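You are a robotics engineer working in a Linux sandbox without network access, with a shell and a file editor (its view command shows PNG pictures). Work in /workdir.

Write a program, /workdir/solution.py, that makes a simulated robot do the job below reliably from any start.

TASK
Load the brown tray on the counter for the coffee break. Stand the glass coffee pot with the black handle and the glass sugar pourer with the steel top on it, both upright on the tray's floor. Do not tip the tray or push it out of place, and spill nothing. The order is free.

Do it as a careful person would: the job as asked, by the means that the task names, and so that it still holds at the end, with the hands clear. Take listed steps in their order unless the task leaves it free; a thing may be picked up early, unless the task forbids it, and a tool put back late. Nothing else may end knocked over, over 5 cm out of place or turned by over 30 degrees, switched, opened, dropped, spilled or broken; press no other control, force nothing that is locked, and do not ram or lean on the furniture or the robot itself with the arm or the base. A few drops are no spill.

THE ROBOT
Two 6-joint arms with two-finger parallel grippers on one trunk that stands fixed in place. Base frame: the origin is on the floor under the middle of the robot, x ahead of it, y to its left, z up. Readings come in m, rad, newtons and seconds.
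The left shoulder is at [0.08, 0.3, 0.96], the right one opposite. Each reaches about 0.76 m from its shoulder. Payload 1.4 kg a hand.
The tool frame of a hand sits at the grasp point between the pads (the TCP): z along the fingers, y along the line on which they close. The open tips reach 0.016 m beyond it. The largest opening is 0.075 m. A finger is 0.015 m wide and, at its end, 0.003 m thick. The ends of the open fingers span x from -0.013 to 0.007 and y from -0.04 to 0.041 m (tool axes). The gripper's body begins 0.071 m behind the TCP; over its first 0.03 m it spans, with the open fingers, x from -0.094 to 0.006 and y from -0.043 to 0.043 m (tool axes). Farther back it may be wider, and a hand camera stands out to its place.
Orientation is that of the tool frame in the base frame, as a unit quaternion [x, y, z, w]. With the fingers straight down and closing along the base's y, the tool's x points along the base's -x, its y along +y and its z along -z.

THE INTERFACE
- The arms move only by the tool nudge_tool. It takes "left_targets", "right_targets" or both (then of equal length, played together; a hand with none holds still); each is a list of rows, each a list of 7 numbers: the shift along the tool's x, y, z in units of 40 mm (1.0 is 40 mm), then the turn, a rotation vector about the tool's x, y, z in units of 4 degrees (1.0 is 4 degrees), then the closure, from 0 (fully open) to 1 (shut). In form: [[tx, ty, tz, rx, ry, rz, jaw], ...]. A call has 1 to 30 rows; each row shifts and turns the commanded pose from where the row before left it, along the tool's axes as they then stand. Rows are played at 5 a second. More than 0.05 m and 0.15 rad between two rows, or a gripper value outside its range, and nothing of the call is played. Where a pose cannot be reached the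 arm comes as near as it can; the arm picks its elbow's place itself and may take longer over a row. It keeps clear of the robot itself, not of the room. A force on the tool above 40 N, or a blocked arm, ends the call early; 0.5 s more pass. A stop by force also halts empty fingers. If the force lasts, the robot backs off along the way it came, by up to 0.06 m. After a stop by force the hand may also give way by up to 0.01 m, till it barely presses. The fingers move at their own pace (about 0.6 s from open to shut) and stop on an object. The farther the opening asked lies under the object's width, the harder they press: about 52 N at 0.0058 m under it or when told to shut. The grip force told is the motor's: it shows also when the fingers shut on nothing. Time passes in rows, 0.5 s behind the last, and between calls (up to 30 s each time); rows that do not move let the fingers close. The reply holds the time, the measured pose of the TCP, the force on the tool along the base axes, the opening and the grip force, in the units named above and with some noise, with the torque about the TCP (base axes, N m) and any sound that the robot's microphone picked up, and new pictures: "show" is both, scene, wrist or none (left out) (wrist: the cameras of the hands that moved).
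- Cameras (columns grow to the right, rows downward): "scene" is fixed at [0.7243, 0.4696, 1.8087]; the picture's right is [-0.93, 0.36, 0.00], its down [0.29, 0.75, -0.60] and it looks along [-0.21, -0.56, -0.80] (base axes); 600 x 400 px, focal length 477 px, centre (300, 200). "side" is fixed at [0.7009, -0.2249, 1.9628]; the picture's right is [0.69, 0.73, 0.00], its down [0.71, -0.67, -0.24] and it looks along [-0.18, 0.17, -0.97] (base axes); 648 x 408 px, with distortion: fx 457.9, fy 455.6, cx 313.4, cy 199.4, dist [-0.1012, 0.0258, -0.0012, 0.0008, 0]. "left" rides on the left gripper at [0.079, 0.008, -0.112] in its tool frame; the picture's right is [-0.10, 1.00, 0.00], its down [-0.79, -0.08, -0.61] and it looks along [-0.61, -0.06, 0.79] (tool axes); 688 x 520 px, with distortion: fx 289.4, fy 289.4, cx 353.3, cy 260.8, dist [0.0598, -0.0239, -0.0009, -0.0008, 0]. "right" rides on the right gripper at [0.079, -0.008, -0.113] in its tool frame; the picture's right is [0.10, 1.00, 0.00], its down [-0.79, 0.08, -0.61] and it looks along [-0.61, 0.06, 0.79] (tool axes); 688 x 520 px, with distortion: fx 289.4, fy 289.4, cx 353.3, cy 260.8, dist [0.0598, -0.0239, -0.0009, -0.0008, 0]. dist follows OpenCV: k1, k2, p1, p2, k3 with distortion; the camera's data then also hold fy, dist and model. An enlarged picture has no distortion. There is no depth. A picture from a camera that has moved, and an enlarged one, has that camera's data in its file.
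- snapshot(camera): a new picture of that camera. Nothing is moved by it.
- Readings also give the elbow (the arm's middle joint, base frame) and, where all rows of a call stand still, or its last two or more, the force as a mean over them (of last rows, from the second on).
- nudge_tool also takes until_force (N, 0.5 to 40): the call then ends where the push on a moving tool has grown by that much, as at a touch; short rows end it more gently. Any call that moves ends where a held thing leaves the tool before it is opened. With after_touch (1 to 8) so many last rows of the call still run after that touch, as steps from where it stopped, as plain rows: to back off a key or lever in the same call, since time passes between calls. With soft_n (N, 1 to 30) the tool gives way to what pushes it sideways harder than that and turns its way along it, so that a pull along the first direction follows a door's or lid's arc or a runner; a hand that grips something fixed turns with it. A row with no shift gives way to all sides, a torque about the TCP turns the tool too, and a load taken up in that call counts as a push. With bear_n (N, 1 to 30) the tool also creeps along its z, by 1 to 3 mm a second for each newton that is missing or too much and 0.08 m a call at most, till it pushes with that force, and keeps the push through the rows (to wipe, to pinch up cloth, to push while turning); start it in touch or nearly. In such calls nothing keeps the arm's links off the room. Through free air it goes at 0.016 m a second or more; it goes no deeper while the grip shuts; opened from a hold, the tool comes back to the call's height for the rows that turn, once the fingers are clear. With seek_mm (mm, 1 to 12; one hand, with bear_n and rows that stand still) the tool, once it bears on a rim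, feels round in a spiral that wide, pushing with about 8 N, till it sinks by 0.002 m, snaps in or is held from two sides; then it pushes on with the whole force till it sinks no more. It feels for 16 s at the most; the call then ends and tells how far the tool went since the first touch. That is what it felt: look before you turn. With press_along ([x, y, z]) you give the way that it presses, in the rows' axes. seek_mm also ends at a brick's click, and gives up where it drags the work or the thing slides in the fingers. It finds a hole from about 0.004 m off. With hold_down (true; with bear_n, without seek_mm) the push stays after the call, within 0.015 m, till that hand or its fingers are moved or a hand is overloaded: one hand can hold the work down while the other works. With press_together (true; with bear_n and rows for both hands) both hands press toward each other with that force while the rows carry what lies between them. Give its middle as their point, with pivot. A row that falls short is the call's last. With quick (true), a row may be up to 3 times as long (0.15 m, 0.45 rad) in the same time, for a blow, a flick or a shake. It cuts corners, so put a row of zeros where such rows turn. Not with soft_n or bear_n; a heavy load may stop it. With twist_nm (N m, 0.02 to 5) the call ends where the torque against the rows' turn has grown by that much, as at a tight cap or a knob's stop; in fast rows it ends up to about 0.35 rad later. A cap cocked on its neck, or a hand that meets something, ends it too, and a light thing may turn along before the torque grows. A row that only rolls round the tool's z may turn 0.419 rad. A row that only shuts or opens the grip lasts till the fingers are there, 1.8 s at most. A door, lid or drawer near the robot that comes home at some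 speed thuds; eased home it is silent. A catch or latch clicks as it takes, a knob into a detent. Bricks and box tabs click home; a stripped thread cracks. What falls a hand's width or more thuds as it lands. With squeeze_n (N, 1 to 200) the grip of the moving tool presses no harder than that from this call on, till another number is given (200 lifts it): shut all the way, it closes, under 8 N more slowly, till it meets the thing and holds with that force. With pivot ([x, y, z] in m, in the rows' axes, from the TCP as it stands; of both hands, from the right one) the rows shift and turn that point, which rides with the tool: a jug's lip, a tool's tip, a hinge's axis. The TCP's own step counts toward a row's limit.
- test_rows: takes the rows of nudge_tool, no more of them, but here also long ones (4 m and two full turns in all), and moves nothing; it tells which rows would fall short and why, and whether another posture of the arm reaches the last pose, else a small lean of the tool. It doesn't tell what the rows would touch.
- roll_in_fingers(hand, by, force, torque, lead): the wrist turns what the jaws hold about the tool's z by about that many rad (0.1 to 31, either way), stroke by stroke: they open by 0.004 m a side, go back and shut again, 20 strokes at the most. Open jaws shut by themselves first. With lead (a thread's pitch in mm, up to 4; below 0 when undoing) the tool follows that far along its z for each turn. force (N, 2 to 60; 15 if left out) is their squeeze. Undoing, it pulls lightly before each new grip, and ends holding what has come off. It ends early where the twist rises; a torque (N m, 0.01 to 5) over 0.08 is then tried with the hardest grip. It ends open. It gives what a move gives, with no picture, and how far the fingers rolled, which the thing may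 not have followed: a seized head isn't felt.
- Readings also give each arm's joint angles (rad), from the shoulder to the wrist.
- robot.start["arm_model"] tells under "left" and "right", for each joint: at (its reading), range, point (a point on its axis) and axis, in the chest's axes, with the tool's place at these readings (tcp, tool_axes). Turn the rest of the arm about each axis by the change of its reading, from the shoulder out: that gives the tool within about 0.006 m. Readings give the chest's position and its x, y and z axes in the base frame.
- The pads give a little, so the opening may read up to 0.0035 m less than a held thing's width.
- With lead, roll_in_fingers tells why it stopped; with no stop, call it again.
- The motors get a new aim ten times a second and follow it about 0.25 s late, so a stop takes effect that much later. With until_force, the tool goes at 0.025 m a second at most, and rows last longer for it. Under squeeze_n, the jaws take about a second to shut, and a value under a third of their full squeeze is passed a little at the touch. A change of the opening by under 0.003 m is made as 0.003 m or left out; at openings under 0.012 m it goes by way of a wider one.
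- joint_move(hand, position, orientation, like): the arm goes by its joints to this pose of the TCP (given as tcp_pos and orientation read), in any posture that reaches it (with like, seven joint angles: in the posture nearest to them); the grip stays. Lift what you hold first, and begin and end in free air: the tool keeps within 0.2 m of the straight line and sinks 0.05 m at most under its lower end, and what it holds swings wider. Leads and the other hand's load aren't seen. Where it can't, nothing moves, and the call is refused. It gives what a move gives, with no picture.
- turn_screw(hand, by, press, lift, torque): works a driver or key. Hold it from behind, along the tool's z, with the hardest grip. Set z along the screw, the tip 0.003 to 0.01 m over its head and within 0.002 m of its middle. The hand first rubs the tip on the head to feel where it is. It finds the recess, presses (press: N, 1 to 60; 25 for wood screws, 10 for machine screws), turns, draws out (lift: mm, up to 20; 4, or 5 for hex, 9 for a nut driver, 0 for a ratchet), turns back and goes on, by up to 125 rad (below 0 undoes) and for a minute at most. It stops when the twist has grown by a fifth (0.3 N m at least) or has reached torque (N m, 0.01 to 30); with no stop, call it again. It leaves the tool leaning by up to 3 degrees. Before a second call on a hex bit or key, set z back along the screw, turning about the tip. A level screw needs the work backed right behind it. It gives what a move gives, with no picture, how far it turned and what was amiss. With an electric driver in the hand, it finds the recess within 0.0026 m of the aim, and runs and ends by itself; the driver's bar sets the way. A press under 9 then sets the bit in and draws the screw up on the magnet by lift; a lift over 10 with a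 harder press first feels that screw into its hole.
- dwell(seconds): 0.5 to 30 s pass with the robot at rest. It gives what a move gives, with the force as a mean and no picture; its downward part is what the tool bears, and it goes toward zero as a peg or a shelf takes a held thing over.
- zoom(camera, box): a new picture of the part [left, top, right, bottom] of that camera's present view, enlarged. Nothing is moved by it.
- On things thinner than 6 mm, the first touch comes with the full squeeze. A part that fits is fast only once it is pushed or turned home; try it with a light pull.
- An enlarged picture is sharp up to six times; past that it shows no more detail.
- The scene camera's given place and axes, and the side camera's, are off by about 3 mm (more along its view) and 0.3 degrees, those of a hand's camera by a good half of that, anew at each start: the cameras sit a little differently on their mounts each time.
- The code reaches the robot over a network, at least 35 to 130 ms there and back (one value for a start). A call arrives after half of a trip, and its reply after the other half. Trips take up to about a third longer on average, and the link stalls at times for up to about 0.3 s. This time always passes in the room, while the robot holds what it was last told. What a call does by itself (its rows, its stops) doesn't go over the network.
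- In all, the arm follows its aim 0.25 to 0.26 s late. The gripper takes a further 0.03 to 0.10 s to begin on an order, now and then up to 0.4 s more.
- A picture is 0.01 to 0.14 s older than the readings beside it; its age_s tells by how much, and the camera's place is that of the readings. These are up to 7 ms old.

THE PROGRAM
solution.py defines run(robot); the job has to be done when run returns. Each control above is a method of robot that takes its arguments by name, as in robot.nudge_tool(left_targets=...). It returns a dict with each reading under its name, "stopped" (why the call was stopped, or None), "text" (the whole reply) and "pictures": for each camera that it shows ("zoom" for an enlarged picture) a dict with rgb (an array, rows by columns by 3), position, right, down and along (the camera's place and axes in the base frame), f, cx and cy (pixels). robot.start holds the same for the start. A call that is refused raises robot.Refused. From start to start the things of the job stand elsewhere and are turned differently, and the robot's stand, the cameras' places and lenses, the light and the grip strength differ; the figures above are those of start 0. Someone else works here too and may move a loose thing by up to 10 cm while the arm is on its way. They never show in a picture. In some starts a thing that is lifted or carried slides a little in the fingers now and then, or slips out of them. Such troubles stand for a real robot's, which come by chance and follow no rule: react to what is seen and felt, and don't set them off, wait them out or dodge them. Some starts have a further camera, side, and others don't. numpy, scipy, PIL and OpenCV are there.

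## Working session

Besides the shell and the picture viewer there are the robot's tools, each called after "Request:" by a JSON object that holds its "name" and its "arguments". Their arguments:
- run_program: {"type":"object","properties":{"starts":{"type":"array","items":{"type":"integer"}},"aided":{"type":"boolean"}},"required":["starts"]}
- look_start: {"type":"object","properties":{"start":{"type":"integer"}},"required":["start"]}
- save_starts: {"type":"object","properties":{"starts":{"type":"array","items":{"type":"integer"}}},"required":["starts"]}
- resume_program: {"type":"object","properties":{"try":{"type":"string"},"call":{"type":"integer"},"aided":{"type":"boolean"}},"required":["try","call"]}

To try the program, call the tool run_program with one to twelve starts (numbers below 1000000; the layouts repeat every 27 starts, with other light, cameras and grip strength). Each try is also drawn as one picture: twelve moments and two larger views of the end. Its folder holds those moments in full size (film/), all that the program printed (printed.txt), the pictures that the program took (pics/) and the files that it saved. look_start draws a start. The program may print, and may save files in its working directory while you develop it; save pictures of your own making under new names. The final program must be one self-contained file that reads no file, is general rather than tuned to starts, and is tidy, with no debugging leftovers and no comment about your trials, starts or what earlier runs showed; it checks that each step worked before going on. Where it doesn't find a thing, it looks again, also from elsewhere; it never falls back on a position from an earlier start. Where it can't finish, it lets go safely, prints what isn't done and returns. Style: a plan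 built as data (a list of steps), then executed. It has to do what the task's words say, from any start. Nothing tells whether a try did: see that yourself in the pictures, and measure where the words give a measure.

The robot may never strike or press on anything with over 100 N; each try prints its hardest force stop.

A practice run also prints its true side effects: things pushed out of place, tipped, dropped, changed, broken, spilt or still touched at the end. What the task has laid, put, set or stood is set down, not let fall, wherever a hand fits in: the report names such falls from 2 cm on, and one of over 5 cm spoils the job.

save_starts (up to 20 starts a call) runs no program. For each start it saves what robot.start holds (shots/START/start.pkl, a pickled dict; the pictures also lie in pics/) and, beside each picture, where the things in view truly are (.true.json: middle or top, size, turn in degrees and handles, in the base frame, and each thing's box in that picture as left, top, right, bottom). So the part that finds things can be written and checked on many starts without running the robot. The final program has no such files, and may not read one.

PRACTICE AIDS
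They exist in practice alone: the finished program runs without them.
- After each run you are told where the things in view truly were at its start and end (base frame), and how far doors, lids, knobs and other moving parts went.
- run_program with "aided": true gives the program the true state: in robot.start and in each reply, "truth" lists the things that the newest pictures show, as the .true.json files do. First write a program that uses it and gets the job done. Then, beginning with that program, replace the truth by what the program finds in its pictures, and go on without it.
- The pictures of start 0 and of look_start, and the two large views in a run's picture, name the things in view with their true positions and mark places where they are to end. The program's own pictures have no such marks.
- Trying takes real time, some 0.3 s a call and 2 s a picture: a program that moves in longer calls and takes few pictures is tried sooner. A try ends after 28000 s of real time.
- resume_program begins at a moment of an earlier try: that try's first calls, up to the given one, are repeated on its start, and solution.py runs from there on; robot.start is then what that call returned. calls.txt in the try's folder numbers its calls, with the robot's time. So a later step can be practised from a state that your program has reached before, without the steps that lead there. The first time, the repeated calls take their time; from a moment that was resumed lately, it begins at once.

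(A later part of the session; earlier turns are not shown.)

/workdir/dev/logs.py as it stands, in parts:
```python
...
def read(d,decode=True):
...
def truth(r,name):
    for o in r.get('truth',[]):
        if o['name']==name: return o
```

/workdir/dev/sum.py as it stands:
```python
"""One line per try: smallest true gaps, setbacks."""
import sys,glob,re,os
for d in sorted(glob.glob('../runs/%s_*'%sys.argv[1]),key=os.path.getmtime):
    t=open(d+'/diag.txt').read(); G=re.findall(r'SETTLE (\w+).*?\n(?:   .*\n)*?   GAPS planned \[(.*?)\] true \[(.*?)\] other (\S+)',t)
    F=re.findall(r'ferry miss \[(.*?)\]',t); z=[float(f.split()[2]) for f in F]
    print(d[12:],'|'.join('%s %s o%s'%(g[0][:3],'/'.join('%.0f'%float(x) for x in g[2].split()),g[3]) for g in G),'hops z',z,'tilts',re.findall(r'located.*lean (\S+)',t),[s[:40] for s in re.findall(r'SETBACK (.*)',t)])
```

View /workdir/runs/033_start68/film.png

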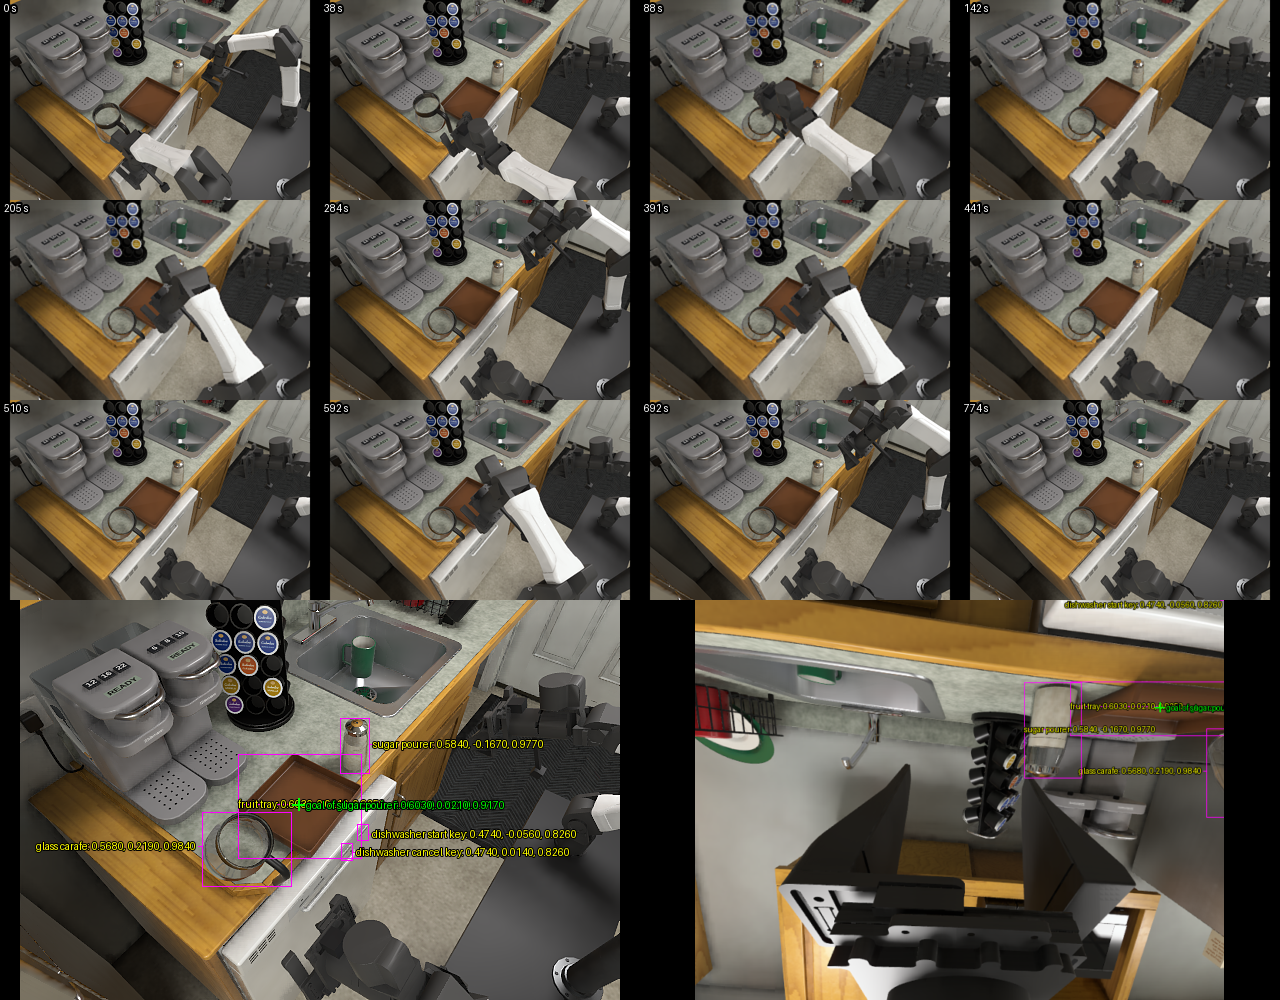

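```bash
cd /workdir/dev; python3 sum.py 033; head -120 ../runs/033_start68/diag.txt | cut -c1-200; cat pz.py logs.py
```

```text
start69 cof 15/10 o144|sug 17/19 o20 hops z [-0.1, -0.0] tilts ['0.7/1', '0.2/1'] []
start73 cof 16/10 o149|sug 18/14 o21 hops z [0.3, 0.3] tilts ['0.4/1', '0.1/0'] []
start76 cof 8/13 o267|sug 18/17 o25 hops z [0.3, 0.4, -0.1] tilts ['0.5/1', '0.1/0', '0.1/0'] []
start71 cof 16/7 o259|sug 13/20 o24 hops z [1.2, 0.1, -2.0] tilts ['0.7/0', '0.3/0', '0.6/0'] []
start78 cof 12/16 o250|sug 22/10 o19 hops z [-0.8, 0.1, -0.5] tilts ['0.4/1', '0.2/0', '0.3/0'] []
start74 cof 22/12 o161|sug 8/2 o32 hops z [-0.7, -12.3] tilts ['0.4/1', '4.7/0', '1.8/9'] ['stopped in row 11 (right hand): the held']
start77 cof 15/17 o280|sug 18/14 o19 hops z [-2.7, -0.5, -1.6] tilts ['0.3/1', '0.6/0', '0.3/1'] ['the coffee pot has moved [] err [-78.3  ']
start72 cof -152/8 o419|cof 19/10 o251|sug 12/17 o22 hops z [-25.4, -0.9, -2.7, -5.1] tilts ['0.8/1', '0.7/1', '1.0/2', '0.8/1'] ['the coffee pot has slid in the fingers [']
start68  hops z [] tilts [] ['the coffee pot has moved [] err [-45.1  ', 'stopped in row 10 (left hand): the held ', 'the coffee pot is not to be seen [] ', 'the coffee pot is not to be seen [] ', 'the coffee pot is not to be seen [] ', 'the coffee pot is not to be seen [] ', 'the coffee pot is not to be seen [] ', 'the coffee pot is not to be seen [] ', 'the coffee pot is not to be seen [] ', 'the coffee pot is not to be seen [] ', 'the coffee pot is not to be seen [] ', 'the coffee pot is not to be seen [] ']
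   move miss [ 0.8  0.3  2.  -0.  -0.5 -0. ] #2
   move miss [ 1.   0.4 -0.7  0.   0.1  0. ] #3
   move miss [ 0.6  0.5  1.2 -0.  -0.3  0.1] #5
   move miss [ 0.4  0.  -0.3  0.  -0.1  0. ] #6
SURVEY  #6
   sight tray [0.86, 0.93] err [-3.2 -0.4  0. ] yaw 0.1 lean 0.2/0 foot 0.910
   sight coffee pot [0.72, 0.77] err [-7.1 -0.9 -0.5] yaw 0.0 lean 0.1/0 foot 0.910
   sight sugar pourer [0.55, 0.54] err [-4.2 -0.6  0.5] yaw 0.0 lean 0.1/0 foot 0.910
CHOOSE coffee pot #15
   grip (0.065, 0.107, 72) spot [622.   53.8] 160
APPROACH coffee pot #15
   move miss [-1.1 -0.7 -0.4 -0.1  0.  -0.1] #16
   sight coffee pot [0.73, 0.78] err [-7.  -0.9 -0.5] yaw 0.0 lean 0.1/0 foot 0.910
   home [0.68] skew [-11.3  -1.7   3.7   2.   -1.3   0.9]
   move miss [-0.9  0.7  0.9 -0.2  0.1 -0.2] #20
   sight coffee pot [0.26, 0.21] err [-7.4 29.4 -0.5] yaw 17.5 lean 0.5/0 foot 0.910
   sight coffee pot [0.71, 0.76] err [-6.9 -1.2 -0.5] yaw 0.1 lean 0.1/0 foot 0.910
  SETBACK the coffee pot has moved [] err [-45.1  34.1  -0.5] yaw -2.0 lean 0.0/0 foot 0.910
LET_GO coffee pot #25
   move miss [-0.1  0.3  0.2  0.3  0.1  0. ] #27
   move miss [-0.1  0.7  0.1  0.1  0.3  0.3] #28
SURVEY  #28
   sight tray [0.82, 0.93] err [-3.1 -0.4  0. ] yaw 0.1 lean 0.2/0 foot 0.910
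   sight coffee pot [0.26, 0.23] err [-12.   32.5  -0.5] yaw 17.8 lean 0.7/0 foot 0.910
   sight coffee pot [0.72, 0.76] err [-6.9 -1.1 -0.5] yaw 0.1 lean 0.1/0 foot 0.910
   sight sugar pourer [0.54, 0.55] err [-4.2 -0.6  0.5] yaw 0.0 lean 0.1/0 foot 0.910
CHOOSE coffee pot #37
   grip (0.065, 0.107, 72) spot [622.   53.8] 160
APPROACH coffee pot #37
   move miss [-1.  -0.4 -0.   0.2  0.1 -0.1] #38
   sight coffee pot [0.69, 0.76] err [-7.  -1.1 -0.5] yaw 0.1 lean 0.1/0 foot 0.910
   home [0.65] skew [-11.5  -2.8   4.6   2.2  -1.    0.9]
   move miss [ 2.   0.2  1.5 -0.2 -0.2 -0.2] #42
   sight coffee pot [0.64, 0.74] err [-7.5 -0.9 -0.5] yaw 0.1 lean 0.1/0 foot 0.910
   home [0.7] skew [-10.9  -3.4   4.6   1.8  -1.1   0.5]
   move miss [-0.2  0.9  0.7  0.1  0.1 -0. ] #46
   home [0.68] skew [-10.6  -4.5   4.6   1.8  -1.    0.5]
   move miss [-0.2 -0.7  0.6 -0.1 -0.4  0.3] #48
   home [0.62] skew [-10.   -4.5   4.5   1.7  -1.    0.7]
   move miss [-0.4 -0.  -0.5 -0.1 -0.1 -0. ] #50
   home [0.63] skew [-7.7 -3.4  6.   1.8 -0.3  1. ]
   move miss [ 0.1 -1.1  2.1  0.1 -0.2  0.3] #52
   home [0.52] skew [-9.5 -3.7  4.4  1.7 -1.1  0.9]
GRASP coffee pot #53
   hold L0.60 L0.60 d [0. 0. 0. 0. 0.] w 0.0155 err [-8.7 -1.3 -0.4] yaw 0.5 lean 0.3/0 foot 0.910
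BRING_NEAR coffee pot #55
   sight tray [0.91, 0.9] err [-3.  -0.7  0. ] yaw 0.1 lean 0.2/0 foot 0.910
   sight sugar pourer [0.53, 0.55] err [-4.2 -0.6  0.5] yaw 0.0 lean 0.1/0 foot 0.910
PUT_IN coffee pot #59
  SETBACK stopped in row 10 (left hand): the held thing left the tool; the commanded pose is now the measured one [] err [ 63.8 -20.   -2.4] yaw -8.5 lean 0.3/30 foot 0.872
LET_GO coffee pot #60
   move miss [ 0.9 -2.2  2.3 -0.4 -0.3 -0. ] #63
   move miss [-0.3 -0.  -0.7 -0.1  0.3  0.1] #64
SURVEY  #64
   sight tray [0.75, 0.93] err [-3.2 -0.4 -0. ] yaw 0.1 lean 0.2/0 foot 0.910
   sight coffee pot [0.13, 0.18] err [ 67.3 -60.9  -2.5] yaw -68.4 lean 0.2/30 foot 0.872
   sight coffee pot [0.13, 0.17] err [ 94.2 -24.1  12.3] yaw -29.1 lean 14.4/30 foot 0.872
   sight coffee pot [0.16, 0.14] err [67.3 -7.7 12.3] yaw 30.4 lean 14.5/30 foot 0.872
   sight coffee pot [0.3, 0.25] err [-33.4  -3.5  -2.5] yaw -65.3 lean 0.5/30 foot 0.872
   sight coffee pot [0.16] err [  11.9 -549.9   -2.5] yaw -49.5 lean 0.1/30 foot 0.872
   sight coffee pot [0.14] err [ 132.9 -592.9   -2.5] yaw 85.0 lean 0.6/30 foot 0.872
   sight coffee pot [0.29, 0.24] err [-33.4  -2.9  -2.5] yaw -64.9 lean 0.3/30 foot 0.872
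   sight coffee pot [0.12, 0.17] err [  3.4 -46.5  -2.5] yaw -45.9 lean 0.1/30 foot 0.872
   sight coffee pot [0.12, 0.25] err [  5.6 -17.2  13.7] yaw -48.5 lean 16.0/30 foot 0.872
   sight coffee pot [0.27, 0.18] err [-25.5 -34.   13.7] yaw 56.5 lean 16.5/30 foot 0.872
   sight coffee pot [0.18, 0.19] err [ 232.  -398.4   -2.5] yaw 14.9 lean 0.4/30 foot 0.872
   move miss [-1.   0.3 -1.  -0.1  0.5 -0.2] #89
   sight coffee pot [0.26, 0.22, 0.18, 0.09, 0.15] err [ -36.3 -382.5   -2.5] yaw -25.7 lean 0.1/30 foot 0.872
   sight coffee pot [0.05, 0.14] err [ -62.8 -405.3   11.3] yaw -84.9 lean 13.6/30 foot 0.872
   sight coffee pot [0.11, 0.22] err [ -71.7 -368.    11.3] yaw 80.4 lean 13.7/30 foot 0.872
   sight coffee pot [0.29, 0.26] err [-33.4  -3.3  -2.5] yaw -65.0 lean 0.5/30 foot 0.872
   sight coffee pot [0.16] err [  11.9 -549.2   -2.5] yaw -49.6 lean 0.2/30 foot 0.872
   sight coffee pot [0.18, 0.11] err [ 220.9 -288.    -2.5] yaw -50.7 lean 0.3/30 foot 0.872
   sight coffee pot [0.3, 0.25] err [-33.4  -2.9  -2.5] yaw -64.9 lean 0.3/30 foot 0.872
   sight coffee pot [0.12, 0.18] err [  3.8 -47.6  -2.5] yaw -44.9 lean 0.3/30 foot 0.872
   sight coffee pot [0.13, 0.27] err [ -2.7 -18.7  13.7] yaw -54.1 lean 16.4/30 foot 0.872
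   sight coffee pot [0.27, 0.17] err [-24.  -34.6  13.7] yaw 59.3 lean 16.2/30 foot 0.872
   sight coffee pot [0.18, 0.21] err [ 231.  -397.    -2.5] yaw 14.0 lean 0.2/30 foot 0.872
   move miss [ 0.4  0.2 -0.1  0.1  0.1  0.2] #114
   move miss [-16.6  -7.5  -2.7  -1.6   4.    0.2] #115
   sight coffee pot [0.24, 0.27, 0.23, 0.1, 0.06] err [144.3  64.3  -2.5] yaw -9.4 lean 0.3/30 foot 0.872
   sight coffee pot [0.3, 0.25] err [-33.4  -3.1  -2.5] yaw -65.0 lean 0.3/30 foot 0.872
   sight coffee pot [0.15, 0.12] err [ 223.2 -286.3   -2.5] yaw -41.2 lean 0.1/30 foot 0.872
   sight coffee pot [0.17] err [ 129.6 -587.4   -2.5] yaw 85.2 lean 0.9/30 foot 0.872
   sight coffee pot [0.3, 0.24] err [-33.5  -3.   -2.5] yaw -65.0 lean 0.3/30 foot 0.872
   sight coffee pot [0.12, 0.18] err [  3.9 -47.8  -2.5] yaw -44.7 lean 0.3/30 foot 0.872
   sight coffee pot [0.12, 0.23] err [  5.4 -17.3  13.7] yaw -48.2 lean 15.9/30 foot 0.872
   sight coffee pot [0.27, 0.17] err [-24.6 -34.1  13.7] yaw 57.6 lean 16.2/30 foot 0.872
   sight coffee pot [0.18, 0.19] err [ 231.3 -396.9   -2.5] yaw 14.2 lean 0.2/30 foot 0.872
   move miss [ 0.5  0.  -1.7  0.  -0.  -0.3] #136
  SETBACK the coffee pot is not to be seen [] 
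   move miss [-0.  -0.1  0.8  0.1 -0.1 -0. ] #137
   move miss [-0.3 -0.3 -0.1  0.1 -0.   0.1] #138
SURVEY  #138
   sight tray [0.76, 0.93] err [-3.2 -0.4  0. ] yaw 0.1 lean 0.2/0 foot 0.910
   sight coffee pot [0.07, 0.05] err [173.4  59.8  -2.5] yaw -4.4 lean 0.1/30 foot 0.872
   sight coffee pot [0.3, 0.25] err [-33.3  -3.3  -2.5] yaw -65.0 lean 0.5/30 foot 0.872
   sight coffee pot [0.16] err [  11.8 -550.1   -2.5] yaw -49.4 lean 0.1/30 foot 0.872
   sight coffee pot [0.15, 0.12] err [ 223.3 -286.3   -2.5] yaw -41.1 lean 0.2/30 foot 0.872
   sight coffee pot [0.3, 0.24] err [-33.5  -3.1  -2.5] yaw -65.0 lean 0.3/30 foot 0.872
   sight coffee pot [0.12, 0.17] err [  3.7 -46.6  -2.5] yaw -45.7 lean 0.1/30 foot 0.872
   sight coffee pot [0.12, 0.26] err [ -2.4 -19.1  13.7] yaw -53.5 lean 16.3/30 foot 0.872
   sight coffee pot [0.27, 0.18] err [-24.5 -34.4  13.7] yaw 58.2 lean 16.2/30 foot 0.872
   sight coffee pot [0.18, 0.2] err [ 232.2 -398.5   -2.5] yaw 15.0 lean 0.4/30 foot 0.872
   move miss [-1.3  0.8 -0.4 -0.   0.5  0. ] #160
   sight coffee pot [0.25, 0.24, 0.18, 0.1, 0.15] err [ -35.8 -382.8   -2.5] yaw -69.6 lean 0.2/30 foot 0.872
   sight coffee pot [0.17, 0.07] err [ -18.6 -403.4   11.2] yaw -74.5 lean 13.1/30 foot 0.872
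   sight coffee pot [0.1, 0.17] err [ -36.1 -358.7   11.2] yaw 60.3 lean 13.6/30 foot 0.872
   sight coffee pot [0.3, 0.25] err [-33.4  -3.6  -2.5] yaw -65.3 lean 0.5/30 foot 0.872
   sight coffee pot [0.16] err [  10.  -550.7   -2.5] yaw -46.2 lean 0.1/30 foot 0.872
   sight coffee pot [0.18] err [ 129.8 -587.7   -2.5] yaw 85.1 lean 1.1/30 foot 0.872
   sight coffee pot [0.29, 0.25] err [-33.4  -2.9  -2.5] yaw -65.0 lean 0.3/30 foot 0.872
   sight coffee pot [0.12, 0.17] err [  3.1 -47.6  -2.5] yaw -45.5 lean 0.2/30 foot 0.872
   sight coffee pot [0.13, 0.26] err [ -2.8 -18.8  13.7] yaw -54.2 lean 16.3/30 foot 0.872
   sight coffee pot [0.27, 0.17] err [-24.6 -34.4  13.7] yaw 58.4 lean 16.2/30 foot 0.872
   sight coffee pot [0.18, 0.21] err [ 230.9 -397.    -2.5] yaw 14.1 lean 0.2/30 foot 0.872
   move miss [ 0.3  0.8 -0.9  0.  -0.1 -0.1] #184
   move miss [-17.8  -7.   -4.6  -1.8   4.1  -0.3] #185
   sight coffee pot [0.2, 0.23, 0.28, 0.08, 0.04] err [174.5  47.1  -2.5] yaw 2.5 lean 0.2/30 foot 0.872
   sight coffee pot [0.3, 0.25] err [-33.5  -3.5  -2.5] yaw -65.1 lean 0.5/30 foot 0.872
import cv2,numpy as np,sys
from logs import read
ims=[]
for a in sys.argv[1:]:
    d,idx=a.split(':'); L=read('../runs/'+d)
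    for i in idx.split(','):
        for c,p in L[int(i)][3]['pictures'].items():
            im=p['rgb'][:,:,::-1]
            if c in('left','right'): im=im[::-1,::-1][:,84:604]
            s=380/max(im.shape[:2]); im=cv2.resize(im,None,fx=s,fy=s,interpolation=cv2.INTER_AREA)
            t=np.zeros((380,380,3),np.uint8); t[:im.shape[0],:im.shape[1]]=im[:380,:380]
            cv2.putText(t,f'{d[4:]} {i}',(5,15),0,.5,(0,255,255)); ims.append(t)
while len(ims)%4: ims.append(np.zeros((380,380,3),np.uint8))
cv2.imwrite('../view/p.png',np.vstack([np.hstack(ims[i:i+4]) for i in range(0,len(ims),4)]))
import pickle, cv2
def read(d,decode=True):
    out=[]
    with open(d+'/log.pkl','rb') as f:
        while True:
            try: e=pickle.load(f)
            except EOFError: break
            if decode:
                for p in e[3]['pictures'].values(): p['rgb']=cv2.imdecode(p['rgb'],1)
            out.append(e)
    return out
def truth(r,name):
    for o in r.get('truth',[]):
        if o['name']==name: return o
```

```bash
cd /workdir/dev; python3 - <<'E'
from logs import *
L=read('../runs/033_start68')
for i in range(52,75):
    t,n,kw,r=L[i]
    o=truth(r,'glass carafe')
    print(i,t,n,kw.get('camera'),r.get('time'),r.get('left_tcp_pos'),r.get('left_width'),o and {k:o[k] for k in o if k in('centre','tilt','yaw','foot_top_z','size')})
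print(L[60][3]['text'])
import numpy as np
np.set_printoptions(precision=2,suppress=True)
print(np.array(L[60][2]['left_targets']))
print(truth(L[67][3],'glass carafe'))
E
python3 pz.py 033_start68:53,55,56,57,65,66,67,68,90,116; ls ../runs/033_start68/film
```

```text
52 approach coffee pot nudge_tool None 77.8 [0.6059, 0.206, 1.0089] 0.075 {'centre': [0.64, 0.204, 0.982], 'size': [0.177, 0.117, 0.143], 'yaw': -178.0, 'tilt': 0, 'foot_top_z': [0.91, 1.053]}
53 approach coffee pot snapshot left None None None {'centre': [0.64, 0.204, 0.982], 'size': [0.177, 0.117, 0.143], 'yaw': -178.0, 'tilt': 0, 'foot_top_z': [0.91, 1.053]}
54 grasp coffee pot nudge_tool None 80.3 [0.6057, 0.2052, 1.0085] 0.0155 {'centre': [0.64, 0.205, 0.982], 'size': [0.177, 0.117, 0.143], 'yaw': -179.0, 'tilt': 0, 'foot_top_z': [0.91, 1.054]}
55 grasp coffee pot snapshot left None None None {'centre': [0.64, 0.205, 0.982], 'size': [0.177, 0.117, 0.143], 'yaw': -179.0, 'tilt': 0, 'foot_top_z': [0.91, 1.054]}
56 bring_near coffee pot zoom scene None None None {'centre': [0.64, 0.205, 0.982], 'size': [0.177, 0.117, 0.143], 'yaw': -179.0, 'tilt': 0, 'foot_top_z': [0.91, 1.054]}
57 bring_near coffee pot zoom side None None None {'centre': [0.64, 0.205, 0.982], 'size': [0.177, 0.117, 0.143], 'yaw': -179.0, 'tilt': 0, 'foot_top_z': [0.91, 1.054]}
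58 bring_near coffee pot zoom scene None None None {'centre': [0.64, 0.205, 0.982], 'size': [0.177, 0.117, 0.143], 'yaw': -179.0, 'tilt': 0, 'foot_top_z': [0.91, 1.054]}
59 bring_near coffee pot zoom side None None None {'centre': [0.64, 0.205, 0.982], 'size': [0.177, 0.117, 0.143], 'yaw': -179.0, 'tilt': 0, 'foot_top_z': [0.91, 1.054]}
60 put_in coffee pot nudge_tool None 87.6 [0.6127, 0.1975, 1.105] 0.0 {'centre': [0.568, 0.219, 0.984], 'size': [0.177, 0.117, 0.143], 'yaw': -170.0, 'tilt': 30, 'foot_top_z': [0.872, 1.095]}
61 let_go coffee pot joint_move None 88.3 [0.6127, 0.1977, 1.105] 0.0 {'centre': [0.568, 0.219, 0.984], 'size': [0.177, 0.117, 0.143], 'yaw': -170.0, 'tilt': 30, 'foot_top_z': [0.872, 1.095]}
62 let_go coffee pot nudge_tool None 90.0 [0.6126, 0.1973, 1.105] 0.075 {'centre': [0.568, 0.219, 0.984], 'size': [0.177, 0.117, 0.143], 'yaw': -170.0, 'tilt': 30, 'foot_top_z': [0.872, 1.095]}
63 let_go coffee pot nudge_tool None 93.5 [0.5017, 0.1983, 1.1094] 0.075 {'centre': [0.568, 0.219, 0.984], 'size': [0.177, 0.117, 0.143], 'yaw': -170.0, 'tilt': 30, 'foot_top_z': [0.872, 1.095]}
64 let_go coffee pot nudge_tool None 96.9 [0.3587, 0.3036, 1.0275] 0.075 {'centre': [0.568, 0.219, 0.984], 'size': [0.177, 0.117, 0.143], 'yaw': -170.0, 'tilt': 30, 'foot_top_z': [0.872, 1.095]}
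65 survey  zoom scene None None None {'centre': [0.568, 0.219, 0.984], 'size': [0.177, 0.117, 0.143], 'yaw': -170.0, 'tilt': 30, 'foot_top_z': [0.872, 1.095]}
66 survey  zoom side None None None {'centre': [0.568, 0.219, 0.984], 'size': [0.177, 0.117, 0.143], 'yaw': -170.0, 'tilt': 30, 'foot_top_z': [0.872, 1.095]}
67 survey  zoom scene None None None {'centre': [0.568, 0.219, 0.984], 'size': [0.177, 0.117, 0.143], 'yaw': -170.0, 'tilt': 30, 'foot_top_z': [0.872, 1.095]}
68 survey  zoom side None None None {'centre': [0.568, 0.219, 0.984], 'size': [0.177, 0.117, 0.143], 'yaw': -170.0, 'tilt': 30, 'foot_top_z': [0.872, 1.095]}
69 survey  zoom scene None None None {'centre': [0.568, 0.219, 0.984], 'size': [0.177, 0.117, 0.143], 'yaw': -170.0, 'tilt': 30, 'foot_top_z': [0.872, 1.095]}
70 survey  zoom side None None None {'centre': [0.568, 0.219, 0.984], 'size': [0.177, 0.117, 0.143], 'yaw': -170.0, 'tilt': 30, 'foot_top_z': [0.872, 1.095]}
71 survey  zoom scene None None None {'centre': [0.568, 0.219, 0.984], 'size': [0.177, 0.117, 0.143], 'yaw': -170.0, 'tilt': 30, 'foot_top_z': [0.872, 1.095]}
72 survey  zoom side None None None {'centre': [0.568, 0.219, 0.984], 'size': [0.177, 0.117, 0.143], 'yaw': -170.0, 'tilt': 30, 'foot_top_z': [0.872, 1.095]}
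73 survey  snapshot scene None None None {'centre': [0.568, 0.219, 0.984], 'size': [0.177, 0.117, 0.143], 'yaw': -170.0, 'tilt': 30, 'foot_top_z': [0.872, 1.095]}
74 survey  zoom scene None None None {'centre': [0.568, 0.219, 0.984], 'size': [0.177, 0.117, 0.143], 'yaw': -170.0, 'tilt': 30, 'foot_top_z': [0.872, 1.095]}
time: 87.6
left_tcp_pos: [0.6127, 0.1975, 1.105]
left_orientation: [-0.018, 0.765, -0.025, 0.644]
left_contact_force: [1.0, 0.9, -0.2]
left_moment: [0.0, 0.0, 0.0]
left_width: 0.0
left_finger_force: 39.0
left_joint angles: [0.241, 0.248, 0.0, 1.669, -0.169, 1.794, 0.101]
left_elbow: [0.1419, 0.2799, 1.2161]
right_tcp_pos: [0.3497, -0.2998, 1.037]
right_orientation: [0.0, 0.843, -0.001, 0.537]
right_contact_force: [0.7, -0.6, 0.3]
right_moment: [0.01, 0.0, -0.01]
right_width: 0.075
right_finger_force: 0.0
right_joint angles: [0.002, -0.752, 0.0, 2.461, 0.298, 1.573, 0.0]
right_elbow: [-0.1, -0.2999, 1.1531]
left joints allow a turn about the tool's z of: [2.094, -1.92]
chest position: [0.0, 0.0001, 0.9601]
chest axes: [[1.0, 0.0, 0.0], [0.0, 1.0, 0.0], [0.0, 0.0, 1.0]]
stopped in row 10 (left hand): the held thing left the tool; the commanded pose is now the measured one
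[[-0.54 -0.04 -0.03  0.07 -0.93 -0.22  1.  ]
 [-0.54 -0.05  0.    0.07 -0.93 -0.22  1.  ]
 [-0.14 -0.   -0.05 -0.   -0.07  0.    1.  ]
 [-0.36 -0.02 -0.11 -0.01 -0.07  0.01  1.  ]
 [-0.45 -0.02 -0.12 -0.   -0.03  0.02  1.  ]
 [-0.37 -0.02 -0.1  -0.   -0.02  0.01  1.  ]
 [-0.14 -0.01 -0.04 -0.   -0.01  0.01  1.  ]
 [ 0.03 -0.02  0.01  0.06 -0.06 -0.    1.  ]
 [ 0.06 -0.1  -0.    0.2  -0.11  0.02  1.  ]
 [ 0.03 -0.24 -0.06  0.39  0.02  0.09  1.  ]
 [ 0.03 -0.32 -0.07  0.51  0.02  0.12  1.  ]
 [ 0.07 -0.37 -0.05  0.59  0.07  0.15  1.  ]
 [ 0.07 -0.41 -0.03  0.65  0.09  0.17  1.  ]
 [ 0.08 -0.42  0.04  0.65  0.12  0.17  1.  ]
 [ 0.08 -0.41  0.01  0.64  0.13  0.17  1.  ]
 [ 0.07 -0.38 -0.01  0.59  0.13  0.16  1.  ]
 [ 0.03 -0.32  0.01  0.5   0.07  0.13  1.  ]
 [ 0.01 -0.25  0.01  0.38  0.04  0.1   1.  ]
 [ 0.01 -0.15  0.01  0.24  0.02  0.06  1.  ]
 [ 0.   -0.05  0.    0.08  0.01  0.02  1.  ]
 [ 0.05  0.03  0.01 -0.05 -0.06 -0.03  1.  ]
 [ 0.16  0.04  0.03 -0.06 -0.07 -0.04  1.  ]
 [ 0.24  0.01  0.05 -0.    0.    0.    1.  ]
 [ 0.26  0.01  0.05 -0.    0.    0.    1.  ]
 [ 0.24  0.01  0.05 -0.    0.    0.    1.  ]
 [ 0.16  0.01  0.03 -0.    0.    0.    1.  ]
 [ 0.06  0.    0.01 -0.    0.    0.    1.  ]
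 [ 0.25  0.01 -0.03 -0.02  0.47  0.02  1.  ]
 [ 0.51  0.02 -0.05 -0.03  0.94  0.05  1.  ]
 [ 0.26  0.01 -0.01 -0.02  0.47  0.02  1.  ]]
{'name': 'glass carafe', 'centre': [0.568, 0.219, 0.984], 'size': [0.177, 0.117, 0.143], 'yaw': -170.0, 'tilt': 30, 'foot_top_z': [0.872, 1.095], 'handles': [[0.499, 0.208, 0.953]]}
00_0s.png
01_38s.png
02_88s.png
03_142s.png
04_205s.png
05_284s.png
06_391s.png
07_441s.png
08_510s.png
09_592s.png
10_692s.png
11_774s.png
```

View /workdir/view/p.png

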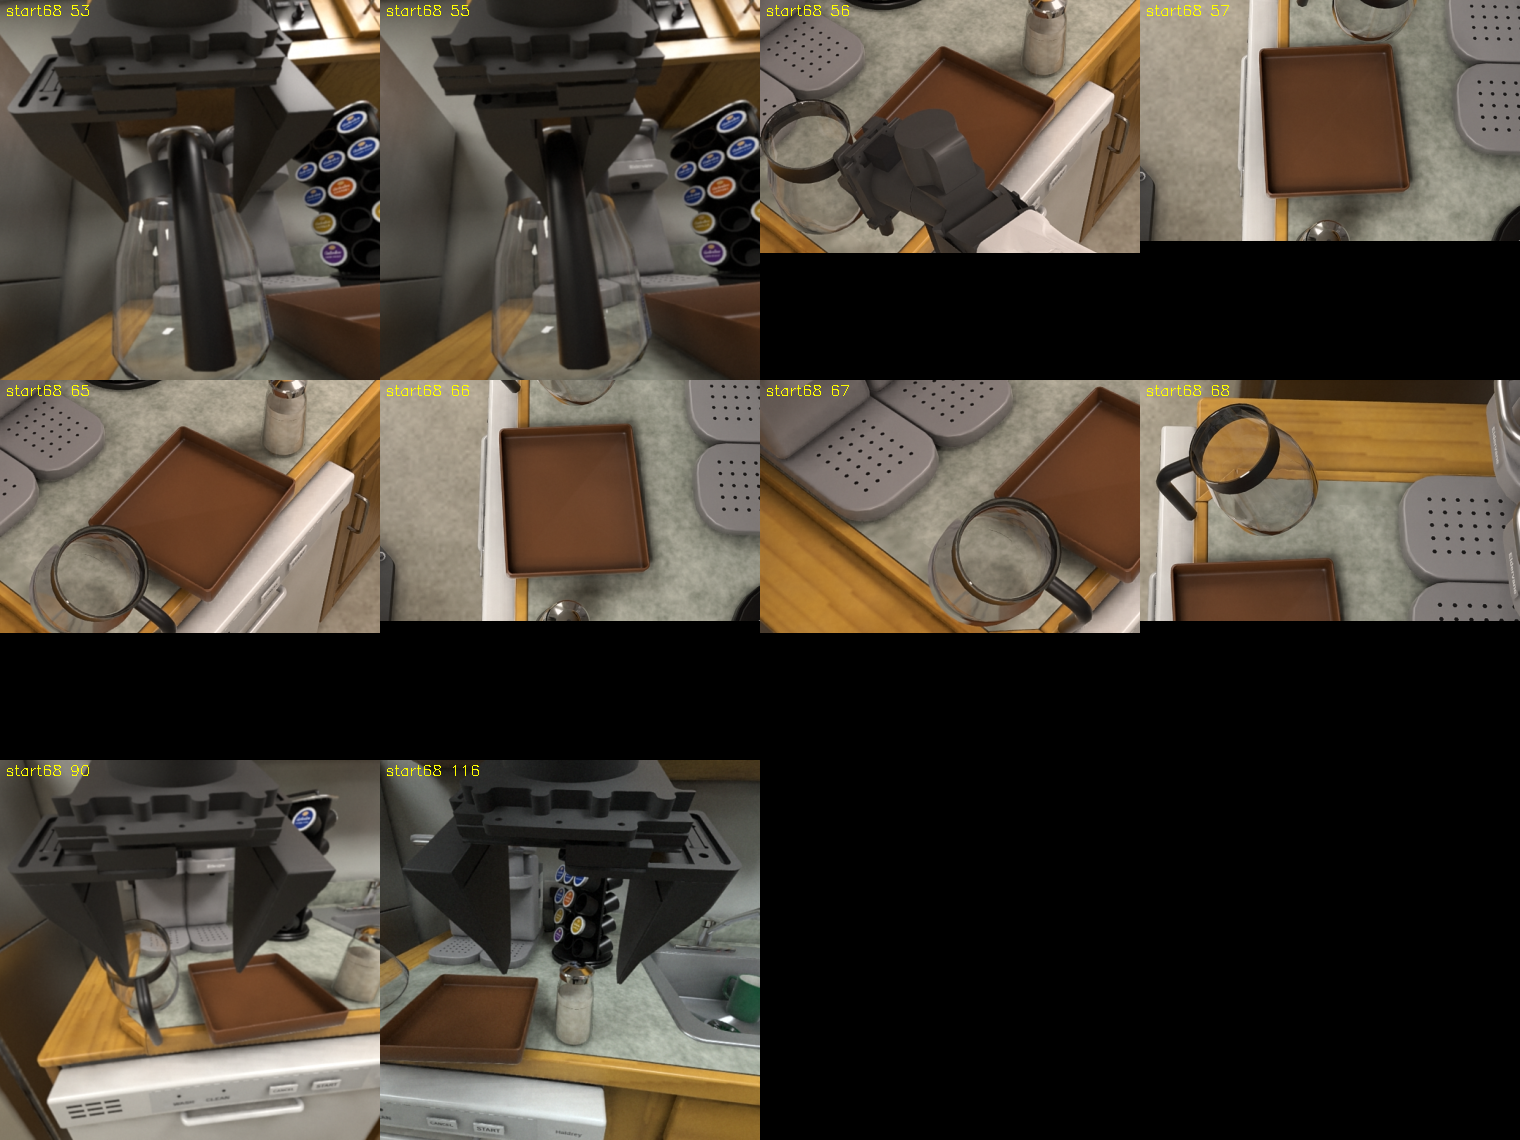

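```bash
cd /workdir/dev; cat dg.sh; ./dg.sh 033_start74; ./dg.sh 033_start72
```

```text
#!/bin/bash
# short view of the loaded part of tries
for r in "$@"; do echo "== $r"; grep -E "ferry|located|GAPS|SETBACK|^GRASP|hold" ../runs/$r/diag.txt | sed -e 's/  */ /g' -e 's/\[ /[/g'; done
== 033_start74
GRASP coffee pot #29
 hold L0.51 L0.51 d [0. 0. 0. 0. 0.] w 0.0158 err [-1.3 -0.4 0.1] yaw -0.3 lean 0.6/0 foot 0.910
 ferry miss [-0.4 -0.5 -0.7 0.3 -0. 0. ] dr 91 len 164 #36
 hold L0.49 L0.49 0.54 d [-0.9 -0.9 0.2 -0.1 0.1] w 0.0158 err [-3.7 1.6 0.5] yaw -1.0 lean 0.4/1 foot 0.913
 located err [-0.6 -0.3 -0.3] yaw -1.0 lean 0.4/1 foot 0.913 to spot [-2.6 2.9]
 GAPS planned [19.1 16.1] true [22. 12.3] other 161 tray err [0.7 -0.4 0. ] y
 GAPS planned [19.1 16.1] true [22. 12.3] other 161 tray err [0.7 -0.4 0. ] y
GRASP sugar pourer #62
 hold L0.72 L0.72 d [0. 0. 0. 0. 0.] w 0.0622 err [0.2 -0.2 -0.4] yaw 0.0 lean 0.2/0 foot 0.910
 SETBACK stopped in row 11 (right hand): the held thing left the tool; the commanded pose is now the measured one [] err [12.2 -0.2 -0.4] yaw 0.0 lean 0.2/0 foot 0.910
 hold L0.13 L0.18 0.33 d [-15.6 5.9 -58.6 0.9 10. ] w 0.0506 err [12.6 6.2 -7.7] yaw 0.0 lean 4.7/0 foot 0.910
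 located err [12.6 6.2 2.3] yaw 0.0 lean 4.7/0 foot 0.910 to spot [-96.8 163.3]
 ferry miss [-2.2 -2. -12.3 -0.6 1.7 0.1] dr -58 len 190 #78
 hold L0.12 L0.17 0.3 d [0. 0. 0. 0. 0.] w 0.0497 err [20.5 10.8 7.8] yaw 0.0 lean 1.8/9 foot 0.912
 located err [20.5 10.8 -3.4] yaw 0.0 lean 1.8/9 foot 0.912 to spot [-5.8 -3.3]
 GAPS planned [16.1 15.9] true [8. 2.] other 32 tray err [0.8 -0.6 0. ] y
 GAPS planned [16.1 15.9] true [8. 2.] other 32 tray err [0.8 -0.6 0. ] y
== 033_start72
GRASP coffee pot #30
 hold L0.26 L0.55 d [0. 0. 0. 0. 0.] w 0.0160 err [-3.8 -1.7 -0. ] yaw 0.3 lean 0.8/0 foot 0.910
 ferry miss [-7.2 -0.5 -25.4 2.2 4.5 -0.8] dr 19 len 52 #38
 hold L0.27 L0.27 0.6 d [-9.4 5.8 -30.5 2.7 3.9] w 0.0176 err [-1. -2.5 0.5] yaw 0.2 lean 0.8/1 foot 0.910
 located err [-0.3 -0.4 -0.2] yaw 0.2 lean 0.8/1 foot 0.910 to spot [6.1 -172.1]
 GAPS planned [19.1 13. ] true [-152.1 8.2] other 419 tray err [1.6 -1.3 0. ] y
 SETBACK the coffee pot has slid in the fingers [] err [-1.3 -1.4 -0.2] yaw 0.2 lean 0.8/0 foot 0.910
GRASP coffee pot #66
 hold L0.52 L0.52 d [0. 0. 0. 0. 0.] w 0.0158 err [-1.8 -2.1 -0.7] yaw -0.2 lean 0.5/0 foot 0.910
 ferry miss [0.3 2.6 -0.9 0.3 0.3 0.3] dr 71 len 149 #73
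 hold L0.49 L0.51 d [2.1 0.1 1.8 -0.1 0.9] w 0.0158 err [0.9 -4.8 2.6] yaw -0.3 lean 0.7/1 foot 0.913
 located err [-0.8 -1.2 -0.1] yaw -0.3 lean 0.7/1 foot 0.913 to spot [-0.5 -0.3]
 GAPS planned [19. 13.] true [19.1 10. ] other 251 tray err [1.6 -1.4 0. ] y
 GAPS planned [19. 13.] true [19.1 10. ] other 251 tray err [1.6 -1.4 0. ] y
GRASP sugar pourer #99
 hold L0.66 L0.66 d [0. 0. 0. 0. 0.] w 0.0623 err [2.9 -2.4 -0.5] yaw 0.0 lean 0.2/0 foot 0.910
 ferry miss [-1.7 1.2 -2.7 -0.1 0.6 0.3] dr -1 len 131 #106
 hold L0.38 L0.55 d [0.3 -1. -2.3 -0.6 -0.2] w 0.0616 err [3.6 0.3 -0. ] yaw 0.0 lean 1.0/2 foot 0.910
 located err [4. -2. 0.2] yaw 0.0 lean 1.0/2 foot 0.910 to spot [-1.4 122.3]
 ferry miss [-3.2 1.1 -5.1 -0.2 0.7 0.3] dr 24 len 122 #114
 hold L0.32 L0.68 d [-0.4 0.7 -5.1 0.1 -0. ] w 0.0607 err [4.2 2. -0.5] yaw 0.0 lean 0.8/1 foot 0.914
 located err [4.2 2. -0. ] yaw 0.0 lean 0.8/1 foot 0.914 to spot [-3.6 0.3]
 GAPS planned [16. 16.] true [12.3 16.8] other 22 tray err [1.7 -1.4 0. ] y
 GAPS planned [16. 16.] true [12.3 16.8] other 22 tray err [1.7 -1.4 0. ] y
```

```bash
cd /workdir/dev; python3 - <<'E'
from logs import *
import glob,numpy as np
np.set_printoptions(precision=3,suppress=True)
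for d in sorted(glob.glob('../runs/0*')):
    try: L=read(d,False)
    except Exception as e: continue
    for i,(t,n,kw,r) in enumerate(L):
        if r.get('stopped') and 'left the tool' in r['stopped']:
            side='left' if 'left hand' in r['stopped'] else 'right'
            nm='glass carafe' if 'pot' in t or side=='left' else 'sugar pourer'
            b=None
            for j in range(i-1,0,-1):
                b=truth(L[j][3],nm)
                if b: break
            a=None
            for j in range(i+1,len(L)):
                a=truth(L[j][3],nm)
                if a and L[j][1] in('zoom','snapshot'): break
            print(d[8:],i,t,r['stopped'][:32],'tcp',r[side+'_tcp_pos'],'before',b and (b['centre'],b['tilt']),'after',a and (a['centre'],a['tilt'],a['yaw']))
E
```

```text
008_start7 61 0.072 0.13 65 stopped in row 15 (left hand): t tcp [0.5717, 0.2395, 1.1435] before ([0.606, 0.239, 0.982], 0) after ([0.621, 0.237, 0.982], 0, -176.0)
008_start7 106 0.08 0.125 70 stopped in row 4 (left hand): th tcp [0.5739, 0.1717, 1.1456] before ([0.618, 0.221, 1.028], 1) after ([0.239, 0.208, 0.138], 88, 113.0)
015_start10 107 lift sugar pourer stopped in row 14 (right hand):  tcp [0.5796, -0.2741, 1.0635] before ([0.567, -0.274, 0.978], 0) after ([0.56, -0.272, 0.977], 0, -48.0)
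017_start10 33 lift coffee pot stopped in row 16 (left hand): t tcp [0.5801, 0.1901, 1.0879] before ([0.606, 0.188, 0.982], 0) after ([0.602, 0.186, 0.982], 0, -180.0)
017_start7 107 lift sugar pourer stopped in row 18 (right hand):  tcp [0.5975, -0.1443, 1.0582] before ([0.584, -0.148, 0.977], 0) after ([0.574, -0.144, 0.977], 0, -111.0)
029_start31 107 put_in sugar pourer stopped in row 8 (right hand): t tcp [0.6111, -0.2718, 1.1267] before ([0.611, -0.268, 0.986], 9) after ([0.603, -0.269, 0.981], 0, -160.0)
029_start7 36 put_in coffee pot stopped in row 9 (left hand): th tcp [0.5632, 0.2391, 1.1344] before ([0.608, 0.24, 0.982], 0) after ([0.594, 0.237, 0.982], 0, 170.0)
030_start26 124 bring_near sugar pourer stopped in row 18 (right hand):  tcp [0.6734, -0.2101, 1.0598] before ([0.691, -0.26, 0.977], 0) after ([0.655, -0.216, 0.977], 0, -41.0)
031_start64 76 put_in coffee pot stopped in row 9 (left hand): th tcp [0.5904, 0.1068, 1.1005] before ([0.617, 0.102, 0.982], 0) after ([0.593, 0.101, 0.982], 0, 175.0)
033_start68 60 put_in coffee pot stopped in row 10 (left hand): t tcp [0.6127, 0.1975, 1.105] before ([0.64, 0.205, 0.982], 0) after ([0.568, 0.219, 0.984], 30, -170.0)
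033_start74 69 bring_near sugar pourer stopped in row 11 (right hand):  tcp [0.7021, -0.2551, 1.021] before ([0.691, -0.256, 0.977], 0) after ([0.679, -0.256, 0.978], 0, -169.0)
```

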